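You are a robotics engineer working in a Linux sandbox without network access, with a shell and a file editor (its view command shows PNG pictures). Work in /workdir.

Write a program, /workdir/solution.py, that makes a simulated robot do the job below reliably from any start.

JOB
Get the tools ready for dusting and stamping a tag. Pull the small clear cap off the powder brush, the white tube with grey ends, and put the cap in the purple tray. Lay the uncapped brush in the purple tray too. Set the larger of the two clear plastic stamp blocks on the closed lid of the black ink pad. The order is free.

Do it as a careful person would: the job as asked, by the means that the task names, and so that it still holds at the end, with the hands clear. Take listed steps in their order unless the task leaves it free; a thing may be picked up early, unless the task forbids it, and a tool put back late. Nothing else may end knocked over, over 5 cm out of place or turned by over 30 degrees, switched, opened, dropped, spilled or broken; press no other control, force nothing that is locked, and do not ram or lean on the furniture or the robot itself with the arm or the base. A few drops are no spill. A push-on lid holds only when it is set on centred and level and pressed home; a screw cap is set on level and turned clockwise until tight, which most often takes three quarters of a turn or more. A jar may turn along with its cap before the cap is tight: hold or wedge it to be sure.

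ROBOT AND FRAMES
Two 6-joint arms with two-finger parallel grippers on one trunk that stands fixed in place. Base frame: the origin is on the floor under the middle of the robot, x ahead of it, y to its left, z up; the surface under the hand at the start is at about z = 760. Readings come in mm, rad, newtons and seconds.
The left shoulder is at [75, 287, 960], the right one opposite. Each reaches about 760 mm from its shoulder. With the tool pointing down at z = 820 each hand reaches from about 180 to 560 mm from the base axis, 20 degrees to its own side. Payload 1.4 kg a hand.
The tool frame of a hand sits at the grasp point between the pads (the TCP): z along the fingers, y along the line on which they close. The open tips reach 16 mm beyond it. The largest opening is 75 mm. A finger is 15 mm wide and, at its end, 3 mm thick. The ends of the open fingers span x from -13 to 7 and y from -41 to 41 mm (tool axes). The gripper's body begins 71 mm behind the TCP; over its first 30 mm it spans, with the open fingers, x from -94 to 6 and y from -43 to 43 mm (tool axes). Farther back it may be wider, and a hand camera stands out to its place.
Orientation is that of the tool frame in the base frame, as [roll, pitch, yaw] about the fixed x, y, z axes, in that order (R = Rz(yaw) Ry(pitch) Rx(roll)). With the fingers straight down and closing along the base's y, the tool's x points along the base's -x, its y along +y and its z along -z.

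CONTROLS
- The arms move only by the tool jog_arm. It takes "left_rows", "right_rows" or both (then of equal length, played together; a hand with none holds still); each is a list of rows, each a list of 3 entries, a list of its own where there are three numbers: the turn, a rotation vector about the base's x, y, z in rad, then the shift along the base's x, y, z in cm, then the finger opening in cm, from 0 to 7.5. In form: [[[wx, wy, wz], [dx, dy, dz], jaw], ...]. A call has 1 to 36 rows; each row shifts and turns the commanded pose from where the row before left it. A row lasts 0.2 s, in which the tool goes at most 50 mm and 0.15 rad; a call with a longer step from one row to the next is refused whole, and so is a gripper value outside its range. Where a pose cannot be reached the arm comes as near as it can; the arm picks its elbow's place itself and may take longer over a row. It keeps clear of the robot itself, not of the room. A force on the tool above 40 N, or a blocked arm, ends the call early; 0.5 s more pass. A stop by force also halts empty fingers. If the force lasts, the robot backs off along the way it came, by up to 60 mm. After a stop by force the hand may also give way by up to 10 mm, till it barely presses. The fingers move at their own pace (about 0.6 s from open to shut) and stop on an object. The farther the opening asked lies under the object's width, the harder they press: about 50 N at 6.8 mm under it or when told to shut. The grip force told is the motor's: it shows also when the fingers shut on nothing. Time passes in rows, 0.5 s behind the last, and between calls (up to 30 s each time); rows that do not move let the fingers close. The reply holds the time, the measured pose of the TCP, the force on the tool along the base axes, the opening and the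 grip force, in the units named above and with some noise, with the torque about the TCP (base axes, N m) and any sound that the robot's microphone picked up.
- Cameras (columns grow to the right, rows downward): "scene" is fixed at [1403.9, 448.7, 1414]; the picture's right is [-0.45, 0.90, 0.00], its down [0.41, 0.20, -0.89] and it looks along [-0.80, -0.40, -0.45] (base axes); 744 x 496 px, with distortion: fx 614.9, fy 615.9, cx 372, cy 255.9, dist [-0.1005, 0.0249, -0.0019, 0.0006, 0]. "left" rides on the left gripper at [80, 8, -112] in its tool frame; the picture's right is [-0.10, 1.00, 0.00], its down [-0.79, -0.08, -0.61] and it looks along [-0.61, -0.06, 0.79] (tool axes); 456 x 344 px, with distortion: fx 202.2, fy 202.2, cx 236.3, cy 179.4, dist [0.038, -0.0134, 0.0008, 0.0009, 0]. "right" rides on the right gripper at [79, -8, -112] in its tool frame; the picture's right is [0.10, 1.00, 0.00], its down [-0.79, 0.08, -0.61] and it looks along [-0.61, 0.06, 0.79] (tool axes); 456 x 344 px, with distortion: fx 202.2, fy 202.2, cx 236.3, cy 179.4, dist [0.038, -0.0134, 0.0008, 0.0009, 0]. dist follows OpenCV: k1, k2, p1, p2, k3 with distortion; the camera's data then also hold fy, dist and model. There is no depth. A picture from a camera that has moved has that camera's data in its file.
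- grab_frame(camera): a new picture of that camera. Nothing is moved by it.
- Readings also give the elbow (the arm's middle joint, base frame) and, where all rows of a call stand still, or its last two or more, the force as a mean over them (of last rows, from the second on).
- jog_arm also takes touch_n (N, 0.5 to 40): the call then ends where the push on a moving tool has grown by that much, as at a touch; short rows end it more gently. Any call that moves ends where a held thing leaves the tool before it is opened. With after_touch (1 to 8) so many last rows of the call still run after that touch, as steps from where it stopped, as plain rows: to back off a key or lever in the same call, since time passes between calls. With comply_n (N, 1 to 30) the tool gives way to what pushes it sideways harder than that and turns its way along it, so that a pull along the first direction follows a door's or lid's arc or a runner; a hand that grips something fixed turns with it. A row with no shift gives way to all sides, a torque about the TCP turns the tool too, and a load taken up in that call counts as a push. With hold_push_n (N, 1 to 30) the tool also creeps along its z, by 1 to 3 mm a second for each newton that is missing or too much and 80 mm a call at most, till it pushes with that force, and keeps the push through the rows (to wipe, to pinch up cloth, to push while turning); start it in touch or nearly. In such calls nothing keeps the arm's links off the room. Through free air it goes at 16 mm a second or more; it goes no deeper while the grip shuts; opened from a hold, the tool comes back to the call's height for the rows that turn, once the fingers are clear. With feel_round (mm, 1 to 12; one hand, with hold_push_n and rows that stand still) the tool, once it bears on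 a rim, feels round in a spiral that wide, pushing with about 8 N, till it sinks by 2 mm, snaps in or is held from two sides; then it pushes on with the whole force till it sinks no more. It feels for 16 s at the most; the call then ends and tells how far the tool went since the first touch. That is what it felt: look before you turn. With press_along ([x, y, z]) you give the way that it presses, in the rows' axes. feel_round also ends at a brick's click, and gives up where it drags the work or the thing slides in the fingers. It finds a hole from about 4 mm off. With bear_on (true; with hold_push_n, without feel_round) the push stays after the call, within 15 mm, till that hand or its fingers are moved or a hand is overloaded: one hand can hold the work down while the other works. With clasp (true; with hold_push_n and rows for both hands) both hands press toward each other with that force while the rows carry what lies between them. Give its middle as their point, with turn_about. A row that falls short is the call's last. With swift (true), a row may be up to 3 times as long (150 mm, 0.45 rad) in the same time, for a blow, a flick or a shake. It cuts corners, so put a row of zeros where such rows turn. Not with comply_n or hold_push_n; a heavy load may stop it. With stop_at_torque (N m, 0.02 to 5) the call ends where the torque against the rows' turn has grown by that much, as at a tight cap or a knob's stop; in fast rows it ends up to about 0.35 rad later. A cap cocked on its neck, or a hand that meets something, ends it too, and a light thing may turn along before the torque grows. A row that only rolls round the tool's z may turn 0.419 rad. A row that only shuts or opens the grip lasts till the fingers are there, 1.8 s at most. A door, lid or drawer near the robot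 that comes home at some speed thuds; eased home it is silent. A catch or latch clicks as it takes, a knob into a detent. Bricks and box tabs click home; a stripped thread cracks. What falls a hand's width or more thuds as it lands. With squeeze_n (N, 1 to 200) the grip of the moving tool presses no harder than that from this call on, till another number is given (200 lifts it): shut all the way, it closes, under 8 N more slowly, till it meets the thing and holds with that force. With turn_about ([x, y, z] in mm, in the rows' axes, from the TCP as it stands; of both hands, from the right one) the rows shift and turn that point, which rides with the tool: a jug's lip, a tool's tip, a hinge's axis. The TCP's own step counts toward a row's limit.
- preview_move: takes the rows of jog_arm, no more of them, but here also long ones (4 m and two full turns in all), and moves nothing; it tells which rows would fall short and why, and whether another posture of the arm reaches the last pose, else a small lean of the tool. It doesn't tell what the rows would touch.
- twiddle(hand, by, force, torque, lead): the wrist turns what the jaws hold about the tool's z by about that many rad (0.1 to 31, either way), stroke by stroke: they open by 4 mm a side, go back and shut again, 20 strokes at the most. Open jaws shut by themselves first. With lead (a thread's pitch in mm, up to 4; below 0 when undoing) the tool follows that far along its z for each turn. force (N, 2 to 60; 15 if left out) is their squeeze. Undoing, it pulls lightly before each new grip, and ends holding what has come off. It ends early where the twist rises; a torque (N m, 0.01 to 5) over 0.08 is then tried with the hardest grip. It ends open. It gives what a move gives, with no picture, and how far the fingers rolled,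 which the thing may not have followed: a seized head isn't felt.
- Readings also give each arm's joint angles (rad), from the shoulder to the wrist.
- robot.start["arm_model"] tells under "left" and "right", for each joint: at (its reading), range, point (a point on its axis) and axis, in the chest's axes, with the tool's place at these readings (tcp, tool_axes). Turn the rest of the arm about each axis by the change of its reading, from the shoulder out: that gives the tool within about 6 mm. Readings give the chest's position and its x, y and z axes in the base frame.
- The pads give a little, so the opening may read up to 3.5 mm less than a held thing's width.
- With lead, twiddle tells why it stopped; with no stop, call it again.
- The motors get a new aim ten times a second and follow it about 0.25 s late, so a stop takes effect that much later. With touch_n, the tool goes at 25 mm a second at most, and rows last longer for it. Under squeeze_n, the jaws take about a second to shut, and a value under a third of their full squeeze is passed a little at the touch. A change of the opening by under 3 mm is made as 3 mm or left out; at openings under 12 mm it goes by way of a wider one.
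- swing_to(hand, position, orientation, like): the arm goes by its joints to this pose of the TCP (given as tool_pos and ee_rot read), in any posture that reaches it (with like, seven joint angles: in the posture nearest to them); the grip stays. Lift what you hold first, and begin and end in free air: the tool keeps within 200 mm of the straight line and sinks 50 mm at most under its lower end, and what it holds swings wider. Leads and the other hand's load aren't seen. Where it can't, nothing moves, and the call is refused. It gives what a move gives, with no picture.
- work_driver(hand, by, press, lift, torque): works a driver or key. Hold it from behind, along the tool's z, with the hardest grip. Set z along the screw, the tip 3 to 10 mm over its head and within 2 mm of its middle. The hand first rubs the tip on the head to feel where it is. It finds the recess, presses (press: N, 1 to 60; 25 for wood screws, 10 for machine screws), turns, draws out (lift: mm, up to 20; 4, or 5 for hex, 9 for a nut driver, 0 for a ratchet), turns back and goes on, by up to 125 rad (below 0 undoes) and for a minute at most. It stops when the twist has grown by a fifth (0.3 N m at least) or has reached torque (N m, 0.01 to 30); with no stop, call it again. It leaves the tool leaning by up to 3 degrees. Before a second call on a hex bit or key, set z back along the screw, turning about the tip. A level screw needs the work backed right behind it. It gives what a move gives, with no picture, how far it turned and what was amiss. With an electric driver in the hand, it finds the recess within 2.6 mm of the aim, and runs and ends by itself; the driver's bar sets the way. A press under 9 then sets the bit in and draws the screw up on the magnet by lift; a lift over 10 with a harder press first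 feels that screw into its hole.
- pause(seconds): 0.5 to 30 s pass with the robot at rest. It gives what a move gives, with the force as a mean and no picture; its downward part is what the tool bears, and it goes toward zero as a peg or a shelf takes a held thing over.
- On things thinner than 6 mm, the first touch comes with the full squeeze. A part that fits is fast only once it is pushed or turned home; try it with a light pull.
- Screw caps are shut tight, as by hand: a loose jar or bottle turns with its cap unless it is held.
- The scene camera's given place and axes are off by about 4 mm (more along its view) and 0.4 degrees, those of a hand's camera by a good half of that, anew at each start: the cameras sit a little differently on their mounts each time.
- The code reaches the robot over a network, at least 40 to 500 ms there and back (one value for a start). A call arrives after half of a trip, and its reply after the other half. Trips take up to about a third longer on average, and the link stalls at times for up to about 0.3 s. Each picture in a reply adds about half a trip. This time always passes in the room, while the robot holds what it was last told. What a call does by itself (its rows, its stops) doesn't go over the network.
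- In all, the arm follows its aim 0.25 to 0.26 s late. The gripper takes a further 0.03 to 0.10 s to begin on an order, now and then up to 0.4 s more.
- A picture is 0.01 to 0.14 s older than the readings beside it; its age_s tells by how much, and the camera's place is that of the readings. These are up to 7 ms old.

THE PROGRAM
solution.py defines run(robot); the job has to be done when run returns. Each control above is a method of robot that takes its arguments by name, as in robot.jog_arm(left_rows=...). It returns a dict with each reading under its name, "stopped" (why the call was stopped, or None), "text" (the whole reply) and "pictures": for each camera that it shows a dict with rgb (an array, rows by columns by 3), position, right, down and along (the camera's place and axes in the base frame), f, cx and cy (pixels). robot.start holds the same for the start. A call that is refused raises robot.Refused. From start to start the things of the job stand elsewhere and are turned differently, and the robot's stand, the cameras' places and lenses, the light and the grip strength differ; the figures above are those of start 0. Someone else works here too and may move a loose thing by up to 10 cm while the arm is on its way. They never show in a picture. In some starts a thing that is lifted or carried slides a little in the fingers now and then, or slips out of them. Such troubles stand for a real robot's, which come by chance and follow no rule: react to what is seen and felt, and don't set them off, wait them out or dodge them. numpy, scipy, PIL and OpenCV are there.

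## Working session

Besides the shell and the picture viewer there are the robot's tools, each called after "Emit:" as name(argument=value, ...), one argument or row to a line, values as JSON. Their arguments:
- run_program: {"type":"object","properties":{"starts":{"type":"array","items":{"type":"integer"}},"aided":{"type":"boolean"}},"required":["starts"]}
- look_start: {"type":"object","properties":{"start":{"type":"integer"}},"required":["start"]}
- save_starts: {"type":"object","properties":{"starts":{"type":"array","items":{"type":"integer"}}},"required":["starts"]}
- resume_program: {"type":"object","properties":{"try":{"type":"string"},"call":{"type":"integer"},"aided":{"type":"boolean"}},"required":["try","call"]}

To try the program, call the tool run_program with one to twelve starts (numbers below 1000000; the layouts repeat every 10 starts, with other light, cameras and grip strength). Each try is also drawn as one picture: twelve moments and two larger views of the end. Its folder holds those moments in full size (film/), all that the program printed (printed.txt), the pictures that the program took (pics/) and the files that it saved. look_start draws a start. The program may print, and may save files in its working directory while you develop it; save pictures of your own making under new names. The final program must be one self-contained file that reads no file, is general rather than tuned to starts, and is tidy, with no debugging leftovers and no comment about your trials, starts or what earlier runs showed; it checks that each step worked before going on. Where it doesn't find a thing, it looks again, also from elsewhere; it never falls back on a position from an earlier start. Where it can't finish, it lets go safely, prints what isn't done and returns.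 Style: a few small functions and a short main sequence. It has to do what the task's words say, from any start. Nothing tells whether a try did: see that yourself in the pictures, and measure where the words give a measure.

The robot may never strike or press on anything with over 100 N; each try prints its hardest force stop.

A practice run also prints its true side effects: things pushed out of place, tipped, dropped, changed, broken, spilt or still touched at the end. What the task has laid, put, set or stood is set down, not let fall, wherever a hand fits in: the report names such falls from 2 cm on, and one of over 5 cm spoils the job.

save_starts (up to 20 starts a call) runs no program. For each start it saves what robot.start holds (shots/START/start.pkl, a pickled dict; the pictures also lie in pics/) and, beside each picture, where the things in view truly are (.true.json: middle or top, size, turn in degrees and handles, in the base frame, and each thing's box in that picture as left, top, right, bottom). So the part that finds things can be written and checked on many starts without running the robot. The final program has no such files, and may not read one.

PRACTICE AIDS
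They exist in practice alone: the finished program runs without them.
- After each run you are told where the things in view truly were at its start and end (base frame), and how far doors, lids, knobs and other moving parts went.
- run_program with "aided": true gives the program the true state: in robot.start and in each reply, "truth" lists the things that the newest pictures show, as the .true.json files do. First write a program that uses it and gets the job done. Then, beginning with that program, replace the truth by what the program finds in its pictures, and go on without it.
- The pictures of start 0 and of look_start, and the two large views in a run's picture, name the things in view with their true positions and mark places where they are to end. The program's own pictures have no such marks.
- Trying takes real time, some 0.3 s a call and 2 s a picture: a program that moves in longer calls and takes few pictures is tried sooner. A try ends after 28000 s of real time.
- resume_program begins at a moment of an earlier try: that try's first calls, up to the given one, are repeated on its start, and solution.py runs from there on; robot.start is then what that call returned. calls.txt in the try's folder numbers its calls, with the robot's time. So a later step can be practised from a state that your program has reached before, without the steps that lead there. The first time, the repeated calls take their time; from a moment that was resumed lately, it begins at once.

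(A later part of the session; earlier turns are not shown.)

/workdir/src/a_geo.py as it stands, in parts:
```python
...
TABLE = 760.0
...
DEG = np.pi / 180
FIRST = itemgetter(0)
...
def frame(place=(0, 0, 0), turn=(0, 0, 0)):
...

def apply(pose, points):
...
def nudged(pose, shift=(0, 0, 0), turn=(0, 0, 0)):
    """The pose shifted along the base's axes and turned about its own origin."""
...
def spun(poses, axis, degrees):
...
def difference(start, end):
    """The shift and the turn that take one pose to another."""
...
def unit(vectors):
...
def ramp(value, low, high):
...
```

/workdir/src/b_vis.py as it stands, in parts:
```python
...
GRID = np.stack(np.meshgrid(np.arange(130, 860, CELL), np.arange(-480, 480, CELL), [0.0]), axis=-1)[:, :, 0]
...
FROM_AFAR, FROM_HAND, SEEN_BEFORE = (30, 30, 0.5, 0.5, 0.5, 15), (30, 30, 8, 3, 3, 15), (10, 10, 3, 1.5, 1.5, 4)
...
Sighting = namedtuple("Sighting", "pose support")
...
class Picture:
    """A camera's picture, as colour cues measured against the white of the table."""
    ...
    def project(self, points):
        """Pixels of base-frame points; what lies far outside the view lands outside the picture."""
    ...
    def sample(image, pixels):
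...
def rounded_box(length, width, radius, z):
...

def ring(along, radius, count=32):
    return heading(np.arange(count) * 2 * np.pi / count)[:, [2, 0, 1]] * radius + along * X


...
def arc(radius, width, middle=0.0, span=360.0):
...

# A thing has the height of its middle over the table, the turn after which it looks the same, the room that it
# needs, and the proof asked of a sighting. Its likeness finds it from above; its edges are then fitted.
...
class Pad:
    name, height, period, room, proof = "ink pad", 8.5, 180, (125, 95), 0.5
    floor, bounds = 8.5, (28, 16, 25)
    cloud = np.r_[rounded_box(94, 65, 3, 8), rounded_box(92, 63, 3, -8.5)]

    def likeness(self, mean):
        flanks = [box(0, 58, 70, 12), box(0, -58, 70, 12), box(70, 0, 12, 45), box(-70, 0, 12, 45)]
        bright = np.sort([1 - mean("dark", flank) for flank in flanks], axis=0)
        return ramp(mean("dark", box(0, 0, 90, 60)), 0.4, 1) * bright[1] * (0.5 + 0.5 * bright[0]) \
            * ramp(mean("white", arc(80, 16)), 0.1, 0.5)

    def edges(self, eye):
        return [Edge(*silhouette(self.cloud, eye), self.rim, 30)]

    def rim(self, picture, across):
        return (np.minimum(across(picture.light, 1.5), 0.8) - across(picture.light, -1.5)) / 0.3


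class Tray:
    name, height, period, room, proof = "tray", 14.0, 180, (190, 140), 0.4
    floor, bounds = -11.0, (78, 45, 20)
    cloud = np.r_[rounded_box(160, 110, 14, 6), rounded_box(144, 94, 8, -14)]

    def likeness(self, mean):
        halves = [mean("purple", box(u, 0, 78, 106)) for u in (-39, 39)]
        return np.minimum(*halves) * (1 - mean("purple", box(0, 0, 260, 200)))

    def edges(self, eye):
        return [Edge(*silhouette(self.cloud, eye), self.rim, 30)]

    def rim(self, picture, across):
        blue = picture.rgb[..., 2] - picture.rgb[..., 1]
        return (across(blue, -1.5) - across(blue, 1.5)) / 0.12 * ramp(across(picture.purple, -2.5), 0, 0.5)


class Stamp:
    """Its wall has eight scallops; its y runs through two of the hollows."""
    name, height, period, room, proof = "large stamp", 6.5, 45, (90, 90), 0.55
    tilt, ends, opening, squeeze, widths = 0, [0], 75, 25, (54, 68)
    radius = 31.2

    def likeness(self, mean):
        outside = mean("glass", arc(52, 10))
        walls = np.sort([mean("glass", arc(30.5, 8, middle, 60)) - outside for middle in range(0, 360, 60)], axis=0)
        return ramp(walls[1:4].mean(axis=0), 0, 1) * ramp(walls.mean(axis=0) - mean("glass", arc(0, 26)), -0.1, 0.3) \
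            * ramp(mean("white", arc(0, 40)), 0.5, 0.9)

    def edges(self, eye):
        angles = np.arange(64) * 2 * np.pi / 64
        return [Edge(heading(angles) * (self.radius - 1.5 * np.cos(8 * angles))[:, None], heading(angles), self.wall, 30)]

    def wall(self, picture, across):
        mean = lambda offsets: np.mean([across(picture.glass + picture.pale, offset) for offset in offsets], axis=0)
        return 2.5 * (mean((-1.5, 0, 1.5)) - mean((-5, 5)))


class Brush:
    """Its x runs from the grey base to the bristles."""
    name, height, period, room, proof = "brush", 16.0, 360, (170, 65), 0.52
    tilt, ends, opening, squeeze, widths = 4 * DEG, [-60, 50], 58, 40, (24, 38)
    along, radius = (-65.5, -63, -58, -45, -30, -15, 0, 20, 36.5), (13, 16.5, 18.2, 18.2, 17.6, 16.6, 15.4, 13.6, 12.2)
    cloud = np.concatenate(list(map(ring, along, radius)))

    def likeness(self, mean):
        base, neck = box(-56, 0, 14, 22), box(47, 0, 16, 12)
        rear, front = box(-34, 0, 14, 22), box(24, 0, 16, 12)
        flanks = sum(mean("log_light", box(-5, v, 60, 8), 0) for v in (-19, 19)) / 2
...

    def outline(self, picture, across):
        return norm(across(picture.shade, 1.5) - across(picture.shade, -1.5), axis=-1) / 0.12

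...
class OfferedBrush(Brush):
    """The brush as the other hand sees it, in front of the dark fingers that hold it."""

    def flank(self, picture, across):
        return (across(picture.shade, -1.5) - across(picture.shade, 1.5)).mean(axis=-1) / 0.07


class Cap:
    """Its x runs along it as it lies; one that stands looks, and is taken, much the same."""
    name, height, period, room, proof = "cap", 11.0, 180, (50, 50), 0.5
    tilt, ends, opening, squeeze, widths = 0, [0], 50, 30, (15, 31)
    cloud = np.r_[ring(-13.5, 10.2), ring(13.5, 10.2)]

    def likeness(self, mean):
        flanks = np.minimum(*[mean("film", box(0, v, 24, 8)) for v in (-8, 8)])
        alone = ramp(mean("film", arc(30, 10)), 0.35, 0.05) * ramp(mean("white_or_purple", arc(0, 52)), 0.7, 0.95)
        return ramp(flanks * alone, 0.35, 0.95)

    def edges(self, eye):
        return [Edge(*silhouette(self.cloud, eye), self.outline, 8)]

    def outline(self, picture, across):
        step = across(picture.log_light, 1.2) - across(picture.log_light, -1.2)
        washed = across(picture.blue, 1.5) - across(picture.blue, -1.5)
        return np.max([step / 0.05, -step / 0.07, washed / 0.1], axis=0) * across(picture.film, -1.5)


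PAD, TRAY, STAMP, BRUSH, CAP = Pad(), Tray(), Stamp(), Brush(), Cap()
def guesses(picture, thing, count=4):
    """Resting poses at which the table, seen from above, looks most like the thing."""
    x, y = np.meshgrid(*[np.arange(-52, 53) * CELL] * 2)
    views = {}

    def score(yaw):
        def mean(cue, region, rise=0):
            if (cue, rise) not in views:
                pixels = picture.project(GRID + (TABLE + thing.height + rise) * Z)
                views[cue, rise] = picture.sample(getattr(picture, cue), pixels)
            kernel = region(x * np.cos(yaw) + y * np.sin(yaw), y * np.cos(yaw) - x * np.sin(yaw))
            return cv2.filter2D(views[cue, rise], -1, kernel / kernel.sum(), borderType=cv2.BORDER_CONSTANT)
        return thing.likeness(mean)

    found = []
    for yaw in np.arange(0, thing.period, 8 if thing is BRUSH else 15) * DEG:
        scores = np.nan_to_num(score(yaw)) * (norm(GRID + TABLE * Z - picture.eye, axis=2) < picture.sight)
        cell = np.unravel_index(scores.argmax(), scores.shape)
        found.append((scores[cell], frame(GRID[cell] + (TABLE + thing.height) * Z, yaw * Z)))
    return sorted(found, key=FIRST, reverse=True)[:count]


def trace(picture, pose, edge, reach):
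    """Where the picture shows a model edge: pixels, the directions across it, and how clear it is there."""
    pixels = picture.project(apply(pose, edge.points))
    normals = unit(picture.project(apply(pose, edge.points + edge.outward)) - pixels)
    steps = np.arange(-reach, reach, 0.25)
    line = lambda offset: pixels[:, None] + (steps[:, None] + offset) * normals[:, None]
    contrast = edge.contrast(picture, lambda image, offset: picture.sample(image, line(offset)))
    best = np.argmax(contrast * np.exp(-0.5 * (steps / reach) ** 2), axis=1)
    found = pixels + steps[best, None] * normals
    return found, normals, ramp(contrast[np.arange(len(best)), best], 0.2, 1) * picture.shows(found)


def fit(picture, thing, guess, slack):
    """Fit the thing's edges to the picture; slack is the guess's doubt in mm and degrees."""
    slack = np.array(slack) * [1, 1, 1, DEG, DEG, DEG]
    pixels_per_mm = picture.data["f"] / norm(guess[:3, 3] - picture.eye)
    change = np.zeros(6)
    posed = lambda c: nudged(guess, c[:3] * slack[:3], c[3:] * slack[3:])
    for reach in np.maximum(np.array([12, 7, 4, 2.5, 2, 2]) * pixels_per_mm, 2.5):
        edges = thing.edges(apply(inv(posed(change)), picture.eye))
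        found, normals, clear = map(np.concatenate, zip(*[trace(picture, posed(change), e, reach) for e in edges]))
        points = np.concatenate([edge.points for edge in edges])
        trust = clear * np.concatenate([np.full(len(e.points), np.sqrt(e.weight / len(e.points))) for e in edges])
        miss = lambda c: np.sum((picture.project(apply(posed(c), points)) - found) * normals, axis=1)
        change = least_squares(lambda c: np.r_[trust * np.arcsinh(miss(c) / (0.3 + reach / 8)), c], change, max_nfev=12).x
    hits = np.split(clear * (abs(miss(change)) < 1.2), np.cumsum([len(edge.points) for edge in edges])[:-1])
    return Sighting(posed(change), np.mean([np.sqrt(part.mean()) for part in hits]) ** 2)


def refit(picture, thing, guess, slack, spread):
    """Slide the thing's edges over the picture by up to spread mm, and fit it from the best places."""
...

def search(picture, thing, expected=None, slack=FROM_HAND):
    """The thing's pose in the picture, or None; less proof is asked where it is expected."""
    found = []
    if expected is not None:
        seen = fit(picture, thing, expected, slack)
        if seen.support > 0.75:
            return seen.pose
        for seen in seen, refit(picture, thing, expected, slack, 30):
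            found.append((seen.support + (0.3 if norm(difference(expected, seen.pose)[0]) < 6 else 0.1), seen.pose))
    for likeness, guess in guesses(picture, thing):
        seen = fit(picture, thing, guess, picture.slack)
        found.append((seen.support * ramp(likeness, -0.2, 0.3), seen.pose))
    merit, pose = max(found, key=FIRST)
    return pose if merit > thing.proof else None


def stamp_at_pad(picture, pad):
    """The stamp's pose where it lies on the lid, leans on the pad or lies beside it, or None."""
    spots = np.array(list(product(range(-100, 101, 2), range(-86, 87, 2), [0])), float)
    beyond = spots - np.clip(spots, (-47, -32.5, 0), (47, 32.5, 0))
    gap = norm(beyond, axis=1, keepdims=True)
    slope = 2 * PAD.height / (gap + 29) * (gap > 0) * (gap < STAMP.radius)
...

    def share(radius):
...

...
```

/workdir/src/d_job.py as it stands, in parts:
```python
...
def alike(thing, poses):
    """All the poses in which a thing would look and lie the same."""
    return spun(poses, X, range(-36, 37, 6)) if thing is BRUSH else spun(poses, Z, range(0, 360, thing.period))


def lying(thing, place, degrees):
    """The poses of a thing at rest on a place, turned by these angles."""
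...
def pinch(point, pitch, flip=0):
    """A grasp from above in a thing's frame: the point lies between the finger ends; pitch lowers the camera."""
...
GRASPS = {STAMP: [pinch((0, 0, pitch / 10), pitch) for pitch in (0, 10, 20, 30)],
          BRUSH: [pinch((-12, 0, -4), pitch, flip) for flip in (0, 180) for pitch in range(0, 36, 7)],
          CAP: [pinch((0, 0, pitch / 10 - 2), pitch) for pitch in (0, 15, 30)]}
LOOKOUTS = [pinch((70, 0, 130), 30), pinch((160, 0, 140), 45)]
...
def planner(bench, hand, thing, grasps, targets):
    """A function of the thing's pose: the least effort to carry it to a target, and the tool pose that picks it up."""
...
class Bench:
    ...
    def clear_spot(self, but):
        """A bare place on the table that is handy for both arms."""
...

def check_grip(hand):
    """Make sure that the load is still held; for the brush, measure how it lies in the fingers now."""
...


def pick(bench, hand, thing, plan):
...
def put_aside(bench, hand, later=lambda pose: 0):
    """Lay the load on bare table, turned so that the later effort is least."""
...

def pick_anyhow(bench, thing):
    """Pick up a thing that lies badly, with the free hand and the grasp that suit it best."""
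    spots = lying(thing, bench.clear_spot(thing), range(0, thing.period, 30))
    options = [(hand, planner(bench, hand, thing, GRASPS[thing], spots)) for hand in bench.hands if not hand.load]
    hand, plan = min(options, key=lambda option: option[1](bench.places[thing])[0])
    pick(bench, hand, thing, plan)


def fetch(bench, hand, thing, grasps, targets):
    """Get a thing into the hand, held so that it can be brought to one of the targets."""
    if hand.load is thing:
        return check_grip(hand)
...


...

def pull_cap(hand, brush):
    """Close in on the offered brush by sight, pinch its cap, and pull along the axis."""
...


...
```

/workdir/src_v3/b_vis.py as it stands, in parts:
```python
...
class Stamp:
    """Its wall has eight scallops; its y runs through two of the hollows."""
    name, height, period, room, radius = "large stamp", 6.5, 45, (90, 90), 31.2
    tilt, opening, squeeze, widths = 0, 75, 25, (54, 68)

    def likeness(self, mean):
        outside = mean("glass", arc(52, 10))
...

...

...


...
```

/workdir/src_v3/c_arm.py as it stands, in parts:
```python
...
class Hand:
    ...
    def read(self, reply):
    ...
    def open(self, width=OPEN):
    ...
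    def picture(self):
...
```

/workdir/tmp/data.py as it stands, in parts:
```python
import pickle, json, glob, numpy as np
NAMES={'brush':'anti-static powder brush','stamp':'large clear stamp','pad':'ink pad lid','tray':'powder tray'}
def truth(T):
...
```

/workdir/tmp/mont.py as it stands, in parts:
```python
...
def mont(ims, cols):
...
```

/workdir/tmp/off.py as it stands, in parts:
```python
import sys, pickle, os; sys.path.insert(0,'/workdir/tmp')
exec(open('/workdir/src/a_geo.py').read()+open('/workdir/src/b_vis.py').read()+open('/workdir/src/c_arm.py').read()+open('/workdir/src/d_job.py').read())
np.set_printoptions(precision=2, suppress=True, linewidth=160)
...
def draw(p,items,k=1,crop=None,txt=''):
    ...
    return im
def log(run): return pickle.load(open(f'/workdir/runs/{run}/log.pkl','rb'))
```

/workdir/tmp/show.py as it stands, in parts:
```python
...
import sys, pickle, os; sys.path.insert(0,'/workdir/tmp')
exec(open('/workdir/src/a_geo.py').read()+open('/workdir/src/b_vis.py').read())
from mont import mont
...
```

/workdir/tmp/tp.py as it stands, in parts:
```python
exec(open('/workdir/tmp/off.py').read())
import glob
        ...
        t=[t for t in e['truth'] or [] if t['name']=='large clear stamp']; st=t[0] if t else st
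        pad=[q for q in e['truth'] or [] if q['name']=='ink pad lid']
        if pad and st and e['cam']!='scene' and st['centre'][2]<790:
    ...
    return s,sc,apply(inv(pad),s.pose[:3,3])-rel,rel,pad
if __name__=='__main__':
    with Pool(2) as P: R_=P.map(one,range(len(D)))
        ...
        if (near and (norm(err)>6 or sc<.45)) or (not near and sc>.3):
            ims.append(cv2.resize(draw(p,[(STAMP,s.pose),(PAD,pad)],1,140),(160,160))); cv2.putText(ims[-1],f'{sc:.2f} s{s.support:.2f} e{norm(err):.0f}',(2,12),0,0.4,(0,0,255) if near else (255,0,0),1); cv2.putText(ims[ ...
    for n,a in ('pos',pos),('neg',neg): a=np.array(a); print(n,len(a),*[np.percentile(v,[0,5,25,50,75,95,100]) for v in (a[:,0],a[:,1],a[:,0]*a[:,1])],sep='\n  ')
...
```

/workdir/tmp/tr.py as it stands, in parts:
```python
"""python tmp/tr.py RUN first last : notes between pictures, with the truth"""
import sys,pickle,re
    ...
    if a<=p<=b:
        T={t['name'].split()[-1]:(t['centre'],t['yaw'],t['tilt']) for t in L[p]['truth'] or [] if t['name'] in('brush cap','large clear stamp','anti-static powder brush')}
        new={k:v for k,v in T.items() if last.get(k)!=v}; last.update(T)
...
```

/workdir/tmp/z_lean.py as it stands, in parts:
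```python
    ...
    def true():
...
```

View /workdir/tmp/m0.png

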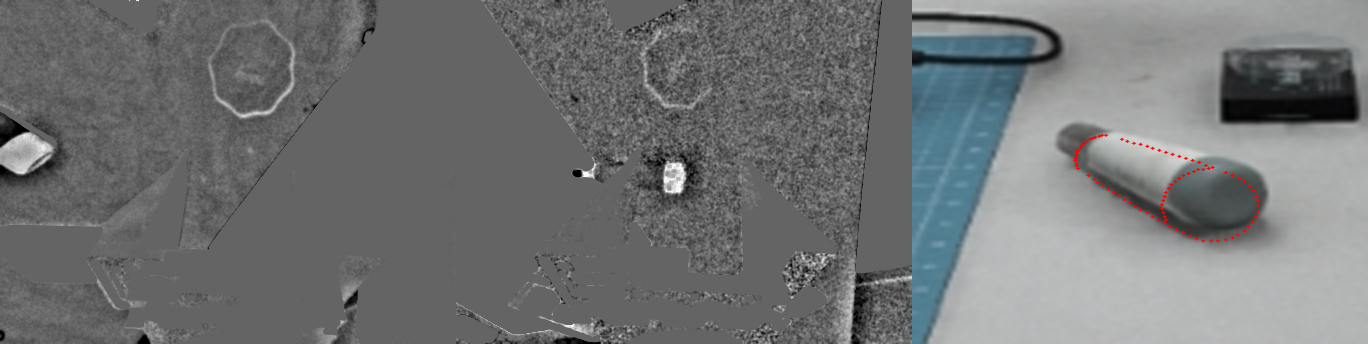

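```bash
cd /workdir && cat > tmp/bench.py <<'E'
"""python tmp/bench.py THING [every] : global search against the truth"""
exec(open('/workdir/tmp/off.py').read())
import glob,json,time
from multiprocessing import Pool
TH=globals()[sys.argv[1]]; EV=int(sys.argv[2]) if len(sys.argv)>2 else 3
NAME={STAMP:'large clear stamp',BRUSH:'anti-static powder brush',PAD:'ink pad lid',TRAY:'powder tray',CAP:'brush cap'}[TH]
D=[]
for d in sorted(glob.glob('/workdir/runs/0*_start*')):
    r=d.split('/')[-1]
    if r<'016' or not os.path.exists(d+'/log.pkl'): continue
    last=None
    for i,e in enumerate(log(r)):
        if e['truth'] is None: continue
        t=[t for t in e['truth'] if t['name']==NAME]; last=t[0] if t else last
        if any(s in e['tag'] for s in('check_grip','pull_cap')) or last is None: continue
        if e['cam']!='scene' and (e['hands'][e['cam']][2]<70 and 'lies' not in e['tag'] and not e['tag'].endswith('deliver')) : continue
        z=last['centre'][2]
        if TH is CAP:
            b=[q for q in e['truth'] if 'powder brush' in q['name']]
            if not t or z>790 or (b and norm(np.subtract(last['centre'],b[0]['centre']))<60 and last['tilt']>20 and z<776): last=dict(last,centre=[0,0,0]); t=[]
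        ok=bool(t) and z<(769 if TH is STAMP else 790)
        if e['cam']=='scene' or (i+len(r)+sum(map(ord,r)))%EV==0 or (TH is CAP and ok): D.append((f'{r[1:3]}_{r[9:]}.{i}',e['data'],e['cam'],np.array(last['centre']),ok))
if TH is not CAP:
  for s in range(40):
    st=pickle.load(open(f'/workdir/shots/{s}/start.pkl','rb')); J=json.load(open(glob.glob(f'/workdir/shots/{s}/pics/*scene*.true.json')[0])); J=J if isinstance(J,list) else J['things']
    t=[t for t in J if t['name']==NAME]
    if t: D.append((f's{s}',st['pictures']['scene'],'scene',np.array(t[0].get('centre',t[0].get('top'))),True))
def one(k):
    n,data,cam,c,ok=D[k]; p=Picture(data,*((480,FROM_HAND) if cam!='scene' else ()))
    t0=time.time(); found=candidates(p,TH); u=p.project(c); dt=time.time()-t0
    good=lambda q: norm(p.project(q[:3,3])-u)<(28 if cam!='scene' else 20)
    vis=ok and (cam=='scene' or (norm(c-p.eye)<380 and 50<u[0]<406 and 40<u[1]<150))
    return vis,max([(m,q) for m,q in found if good(q)] or [(0,frame(c))],key=FIRST),max([(m,q) for m,q in found if norm(p.project(q[:3,3])-u)>45] or [(0,frame(c))],key=FIRST),dt
if __name__=='__main__':
    with Pool(2) as P: R_=P.map(one,range(len(D)))
    ims=[]
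    for kind in 'scene','hand':
        S=[(d,r) for d,r in zip(D,R_) if (d[2]=='scene')==(kind=='scene')]
        pos=[r[1][0] for d,r in S if r[0]]; neg=[r[2][0] for d,r in S]
        print(kind,'pos',len(pos),np.percentile(pos,[0,5,10,25,50]),'miss',sum(x<=TH.proof for x in pos),'| neg',len(neg),np.percentile(neg,[50,90,98,100]),'false',sum(x>TH.proof for x in neg),'t %.1f'%np.mean([r[3] for d,r in S]))
        for d,r in S:
            for bad,(m,q),col in (r[0] and r[1][0]<=TH.proof,r[1],(0,0,255)),(r[2][0]>TH.proof-.05,r[2],(255,0,0)):
                if bad: ims.append(draw(Picture(d[1]),[(TH,q)],1,150)); cv2.putText(ims[-1],f'{d[0]} {m:.2f}',(2,12),0,0.45,col,1)
    if ims: cv2.imwrite('/workdir/tmp/m0.png',mont(ims[:40],10))
E
python - <<'E'
s=open('src/b_vis.py').read()
def sub(old,new):
    global s
    assert s.count(old)==1,old
    s=s.replace(old,new)
def cut(a,b,new):
    global s
    i=s.index(a); j=s.index(b,i); s=s[:i]+new+s[j:]
cut("# A thing has the height","    cloud = np.r_[rounded_box(94",'''class Thing:
    """Its likeness finds it in a view from above, its edges are then fitted, and its colours must agree.

    height: of its middle over the table; period: the turn after which it looks the same; room: what it needs
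    on the table; proof: asked of a sighting; give: scales the doubt in a fit. It is well placed when its ends,
    along its x, are within the bounds of what it rests on.
    """
    period, proof, give, tilt, ends = 180, 0.55, 1, 0, [0]

    def colours(self, picture, pose):
        return 1


class Pad(Thing):
    name, height, room, proof = "ink pad", 8.5, (125, 95), 0.5
    floor, bounds = 8.5, (28, 16, 25)
''')
cut("class Tray:","    floor, bounds = -11",'''class Tray(Thing):
    name, height, room, proof = "tray", 14.0, (190, 140), 0.4
''')
sub("class Stamp:","class Stamp(Thing):"); sub("class Brush:","class Brush(Thing):"); sub("class Cap:","class Cap(Thing):")
cut('    name, height, period, room, proof = "large stamp"',"    def likeness",'''    name, height, period, room, radius = "large stamp", 6.5, 45, (90, 90), 31.2
    opening, squeeze, widths = 75, 25, (54, 68)

''')
cut('    name, height, period, room, proof = "brush"',"    along, radius",'''    name, height, period, room, proof, tilt, ends = "brush", 16.0, 360, (170, 65), 0.5, 4 * DEG, [-60, 50]
    opening, squeeze, widths = 58, 40, (24, 38)
''')
cut('    name, height, period, room, proof = "cap"',"    cloud = np.r_[ring",'''    name, height, room, proof, give = "cap", 11.0, (50, 50), 0.5, np.array([1, 1, 0.15, 0.3, 0.3, 2])
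    opening, squeeze, widths = 50, 30, (15, 31)
''')
sub("slack = np.array(slack) * [1, 1, 1, DEG, DEG, DEG]","slack = np.array(slack) * [1, 1, 1, DEG, DEG, DEG] * thing.give")
sub("return Sighting(posed(change), np.mean([np.sqrt(part.mean()) for part in hits]) ** 2)",
    "support = np.mean([np.sqrt(part.mean()) for part in hits]) ** 2\n    return Sighting(posed(change), support * thing.colours(picture, posed(change)))")
sub('''    def outline(self, picture, across):
        return norm(across(picture.shade''','''    def colours(self, picture, pose):
        facing = unit(apply(inv(pose), picture.eye) * [0, 1, 1])

        def share(cue, start, end):
            along = np.linspace(start, end, 12)
            line = np.outer(along, X) + np.outer(np.interp(along, self.along, self.radius), facing)
            return picture.sample(cue, picture.project(apply(pose, line[None]))).mean()
        return ramp(share(picture.white, -40, 32), 0.1, 0.4) * ramp(share(picture.grey, -62, -48), 0.1, 0.3)

    def outline(self, picture, across):
        return norm(across(picture.shade''')
sub('''    """The brush as the other hand sees it, in front of the dark fingers that hold it."""
''','''    """The brush as the other hand sees it, in front of the dark fingers that hold it."""
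    colours = Thing.colours
''')
cut("    found = []\n    for yaw in","def trace(",'''    yaws = np.arange(0, thing.period, 8 if thing is BRUSH else 15) * DEG
    scores = np.nan_to_num(list(map(score, yaws))) * (norm(GRID + TABLE * Z - picture.eye, axis=2) < picture.sight)
    for _ in range(count):
        turn, *cell = np.unravel_index(scores.argmax(), scores.shape)
        yield scores.max(), frame(GRID[tuple(cell)] + (TABLE + thing.height) * Z, yaws[turn] * Z)
        scores[:, norm(GRID - GRID[tuple(cell)], axis=2) < 20] = 0


''')
cut("def search(","def stamp_at_pad",'''def candidates(picture, thing):
    """Fits of the thing at the likeliest places in the picture, each with its merit."""
    found = []
    for likeness, guess in guesses(picture, thing):
        away = unit((guess[:3, 3] - picture.eye) * [1, 1, 0])
        for far in 0, -10, 10:
            seen = fit(picture, thing, nudged(guess, far * away), picture.slack)
            found.append((seen.support * ramp(likeness, -0.2, 0.3), seen.pose))
    return found


def search(picture, thing, expected=None, slack=FROM_HAND):
    """The thing's pose in the picture, or None; less proof is asked where it is expected."""
    found = []
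    if expected is not None:
        seen = fit(picture, thing, expected, slack)
        if seen.support > 0.75:
            return seen.pose
        for seen in seen, refit(picture, thing, expected, slack, 30):
            found.append((seen.support + (0.25 if norm(difference(expected, seen.pose)[0]) < 6 else 0.1), seen.pose))
    merit, pose = max(found + candidates(picture, thing), key=FIRST)
    return pose if merit > thing.proof else None


''')
cut('        outside = mean("glass", arc(52, 10))',"    def edges(self, eye):\n        angles",'''        outside = mean("glass", arc(48, 10))
        walls = np.sort([mean("glass", arc(31, 6, middle, 60)) - outside for middle in range(0, 360, 60)], axis=0)
        hollow = ramp(walls.mean(axis=0) + outside - mean("glass", arc(0, 36)), -0.05, 0.1)
        return np.sqrt(ramp(walls[1:4].mean(axis=0), 0, 1)) * hollow * ramp(mean("white", arc(0, 60)), 0.7, 0.95)

''')
open('src/b_vis.py','w').write(s)
E
export OMP_NUM_THREADS=1; time python tmp/bench.py STAMP 4
```

```text
scene pos 89 [0.   0.8  0.81 0.87 0.91] miss 1 | neg 109 [0.34 0.46 0.51 0.72] false 1 t 0.6
hand pos 36 [0.   0.36 0.51 0.67 0.8 ] miss 7 | neg 114 [0.27 0.44 0.62 0.67] false 4 t 0.7
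real	1m19.327s
user	2m30.995s
sys	0m2.997s
```

View /workdir/tmp/m0.png

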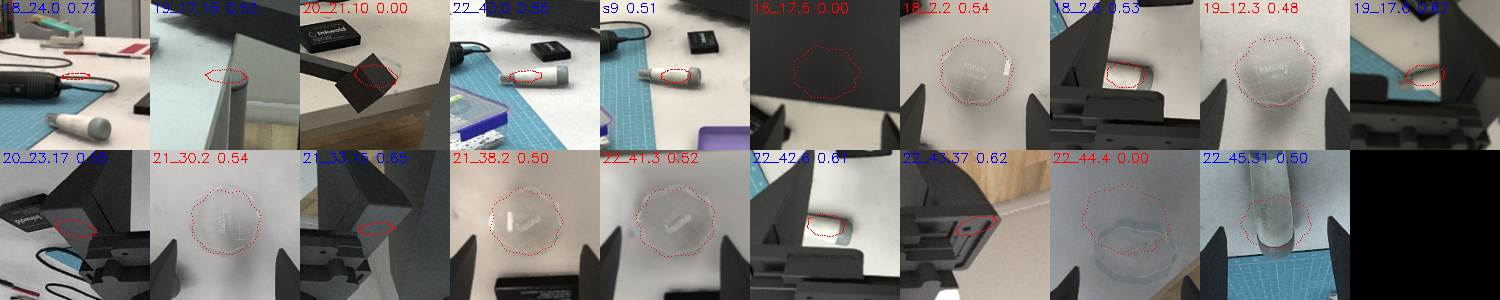

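```bash
cd /workdir && cat > tmp/ls.py <<'E'
src=open('/workdir/tmp/bench.py').read().split("def one(k)")[0]; exec(src)
def one(k):
    n,data,cam,c,ok=D[k]; p=Picture(data,*((480,FROM_HAND) if cam!='scene' else ())); u=p.project(c); out=[]
    vis=ok and (cam=='scene' or (norm(c-p.eye)<380 and 50<u[0]<406 and 40<u[1]<150))
    for l,g in guesses(p,TH):
        away=unit((g[:3,3]-p.eye)*[1,1,0]); s=max((fit(p,TH,nudged(g,f*away),p.slack) for f in(0,-10,10)),key=lambda s:s.support); d=norm(p.project(s.pose[:3,3])-u)
        out.append((n,cam=='scene',1 if d<28 and vis else 0 if d>45 else -1,float(l),float(s.support)))
    return out
if __name__=='__main__':
    with Pool(2) as P: R_=sum(P.map(one,range(len(D))),[])
    im=np.full((420,840,3),255,np.uint8)
    best={}
    for n,sc,k,l,s in R_:
        if k==1: best[n]=max(best.get(n,(-1,)),(l*s,sc,l,s))
        if k==0: cv2.circle(im,(int(10+l*400+420*sc),int(410-s*400)),2,(255,0,0),-1)
    for _,sc,l,s in best.values(): cv2.circle(im,(int(10+l*400+420*sc),int(410-s*400)),2,(0,0,255),-1)
    for sc in 0,1:
        for v in range(11): cv2.line(im,(10+v*40+420*sc,10),(10+v*40+420*sc,410),(210,210,210)); cv2.line(im,(10+420*sc,10+v*40),(410+420*sc,10+v*40),(210,210,210))
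    cv2.putText(im,TH.name+': x likeness, y support; hand | scene',(150,400),0,0.5,(0,0,0)); cv2.imwrite(f'/workdir/tmp/ls_{sys.argv[1]}.png',im)
E
export OMP_NUM_THREADS=1; python tmp/ls.py STAMP 3; python tmp/ls.py BRUSH 3; python tmp/ls.py CAP 5; python -c "
import cv2,numpy as np
cv2.imwrite('tmp/m0.png',np.vstack([cv2.imread(f'tmp/ls_{n}.png') for n in ('STAMP','BRUSH','CAP')]))"
```

```text
(no output)
```

View /workdir/tmp/m0.png

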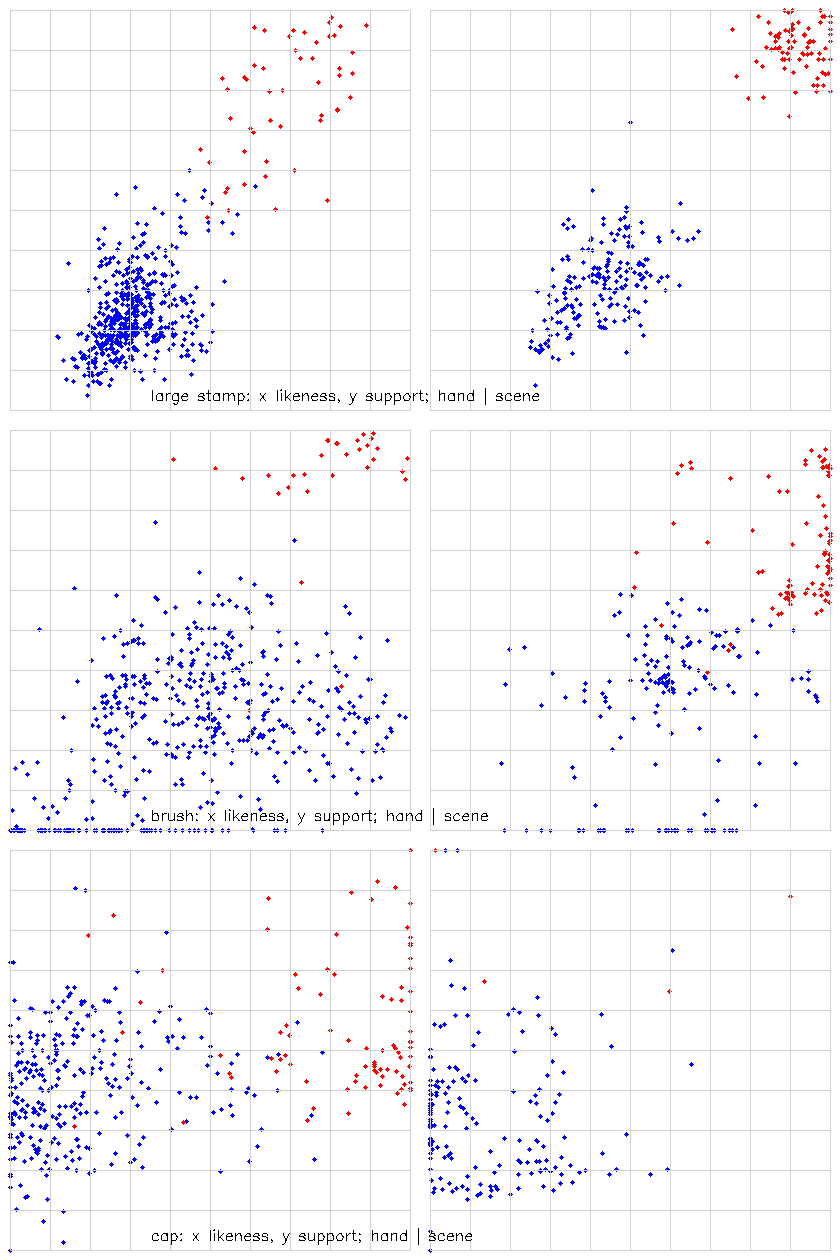

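```bash
cd /workdir && cat > tmp/ed.py <<'E'
class Ed:
    def __init__(s,f): s.f='/workdir/src/'+f; s.t=open(s.f).read()
    def sub(s,old,new):
        assert s.t.count(old)==1,(s.t.count(old),old)
        s.t=s.t.replace(old,new); s.save()
    def cut(s,a,b,new):
        i=s.t.index(a); j=s.t.index(b,i); s.t=s.t[:i]+new+s.t[j:]; s.save()
    def save(s): open(s.f,'w').write(s.t)
G,V,A,J=map(Ed,('a_geo.py','b_vis.py','c_arm.py','d_job.py'))
E
python - <<'E'
exec(open('tmp/ed.py').read())
V.sub("seen.support * ramp(likeness, -0.2, 0.3)","seen.support * np.sqrt(max(likeness, 0))")
V.sub("(0.25 if norm","(0.2 if norm")
V.sub("180, 0.55, 1, 0, [0]","180, 0.5, 1, 0, [0]")
V.sub('name, height, room, proof = "ink pad", 8.5, (125, 95), 0.5','name, height, room = "ink pad", 8.5, (125, 95)')
V.sub('(190, 140), 0.4','(190, 140), 0.38')
V.sub('name, height, period, room, proof, tilt, ends = "brush", 16.0, 360, (170, 65), 0.5, 4','name, height, period, room, tilt, ends = "brush", 16.0, 360, (170, 65), 4')
V.sub('(50, 50), 0.5, np','(50, 50), 0.42, np')
V.sub('''    period, proof, give, tilt, ends = 180, 0.5, 1, 0, [0]''','''    period, rolls, proof, give, tilt, ends = 180, [0], 0.5, 1, 0, [0]''')
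V.sub('''period: the turn after which it looks the same; room: what it needs
    on the table; proof: asked of a sighting; give: scales the doubt in a fit. It is well placed when its ends,
    along its x, are within the bounds of what it rests on.''','''period, rolls: turns about z and x after which it looks the same;
    room: what it needs on the table; proof: asked of a sighting; give: scales the doubt in a fit.
    It is well placed when its ends, along its x, are within the bounds of what it rests on.''')
V.sub("    opening, squeeze, widths = 58, 40, (24, 38)","    rolls, opening, squeeze, widths = range(-36, 37, 6), 58, 40, (24, 38)")
V.sub("    opening, squeeze, widths = 50, 30, (15, 31)","    rolls, opening, squeeze, widths = range(-30, 31, 15), 50, 30, (15, 31)")
J.sub("    return spun(poses, X, range(-36, 37, 6)) if thing is BRUSH else spun(poses, Z, range(0, 360, thing.period))","    return spun(spun(poses, Z, range(0, 360, thing.period)), X, thing.rolls)")
J.sub("pinch((0, 0, pitch / 10 - 2), pitch)","pinch((0, 0, pitch / 10 - 7), pitch)")
J.cut("def pick_anyhow(","def fetch(",'''def pick_anyhow(bench, thing):
    """Pick up a thing that lies badly, with the hand and the grasp that suit it best."""
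    spots = lying(thing, bench.clear_spot(thing), range(0, thing.period, 30))
    options = [(hand, planner(bench, hand, thing, GRASPS[thing], spots)) for hand in bench.hands]
    hand, plan = min(options, key=lambda option: option[1](bench.places[thing])[0] + 10 * bool(option[0].load))
    if hand.load:
        put_aside(bench, hand)
    pick(bench, hand, thing, plan)


''')
E
export OMP_NUM_THREADS=1; for t in PAD TRAY BRUSH; do python tmp/bench.py $t 5; done
```

```text
scene pos 109 [0.   0.65 0.69 0.77 0.85] miss 2 | neg 109 [0.   0.27 0.3  0.31] false 0 t 0.8
hand pos 23 [0.   0.51 0.63 0.69 0.78] miss 2 | neg 93 [0.17 0.26 0.3  0.32] false 0 t 0.9
scene pos 100 [0.   0.4  0.53 0.57 0.68] miss 8 | neg 109 [0.29 0.42 0.46 0.48] false 0 t 2.1
hand pos 24 [0.   0.   0.   0.   0.74] miss 9 | neg 93 [0.25 0.39 0.45 0.64] false 1 t 2.1Traceback (most recent call last):
  File "/workdir/tmp/bench.py", line 17, in <module>
    z=last['centre'][2]
      ~~~~^^^^^^^^^^
KeyError: 'centre'
```

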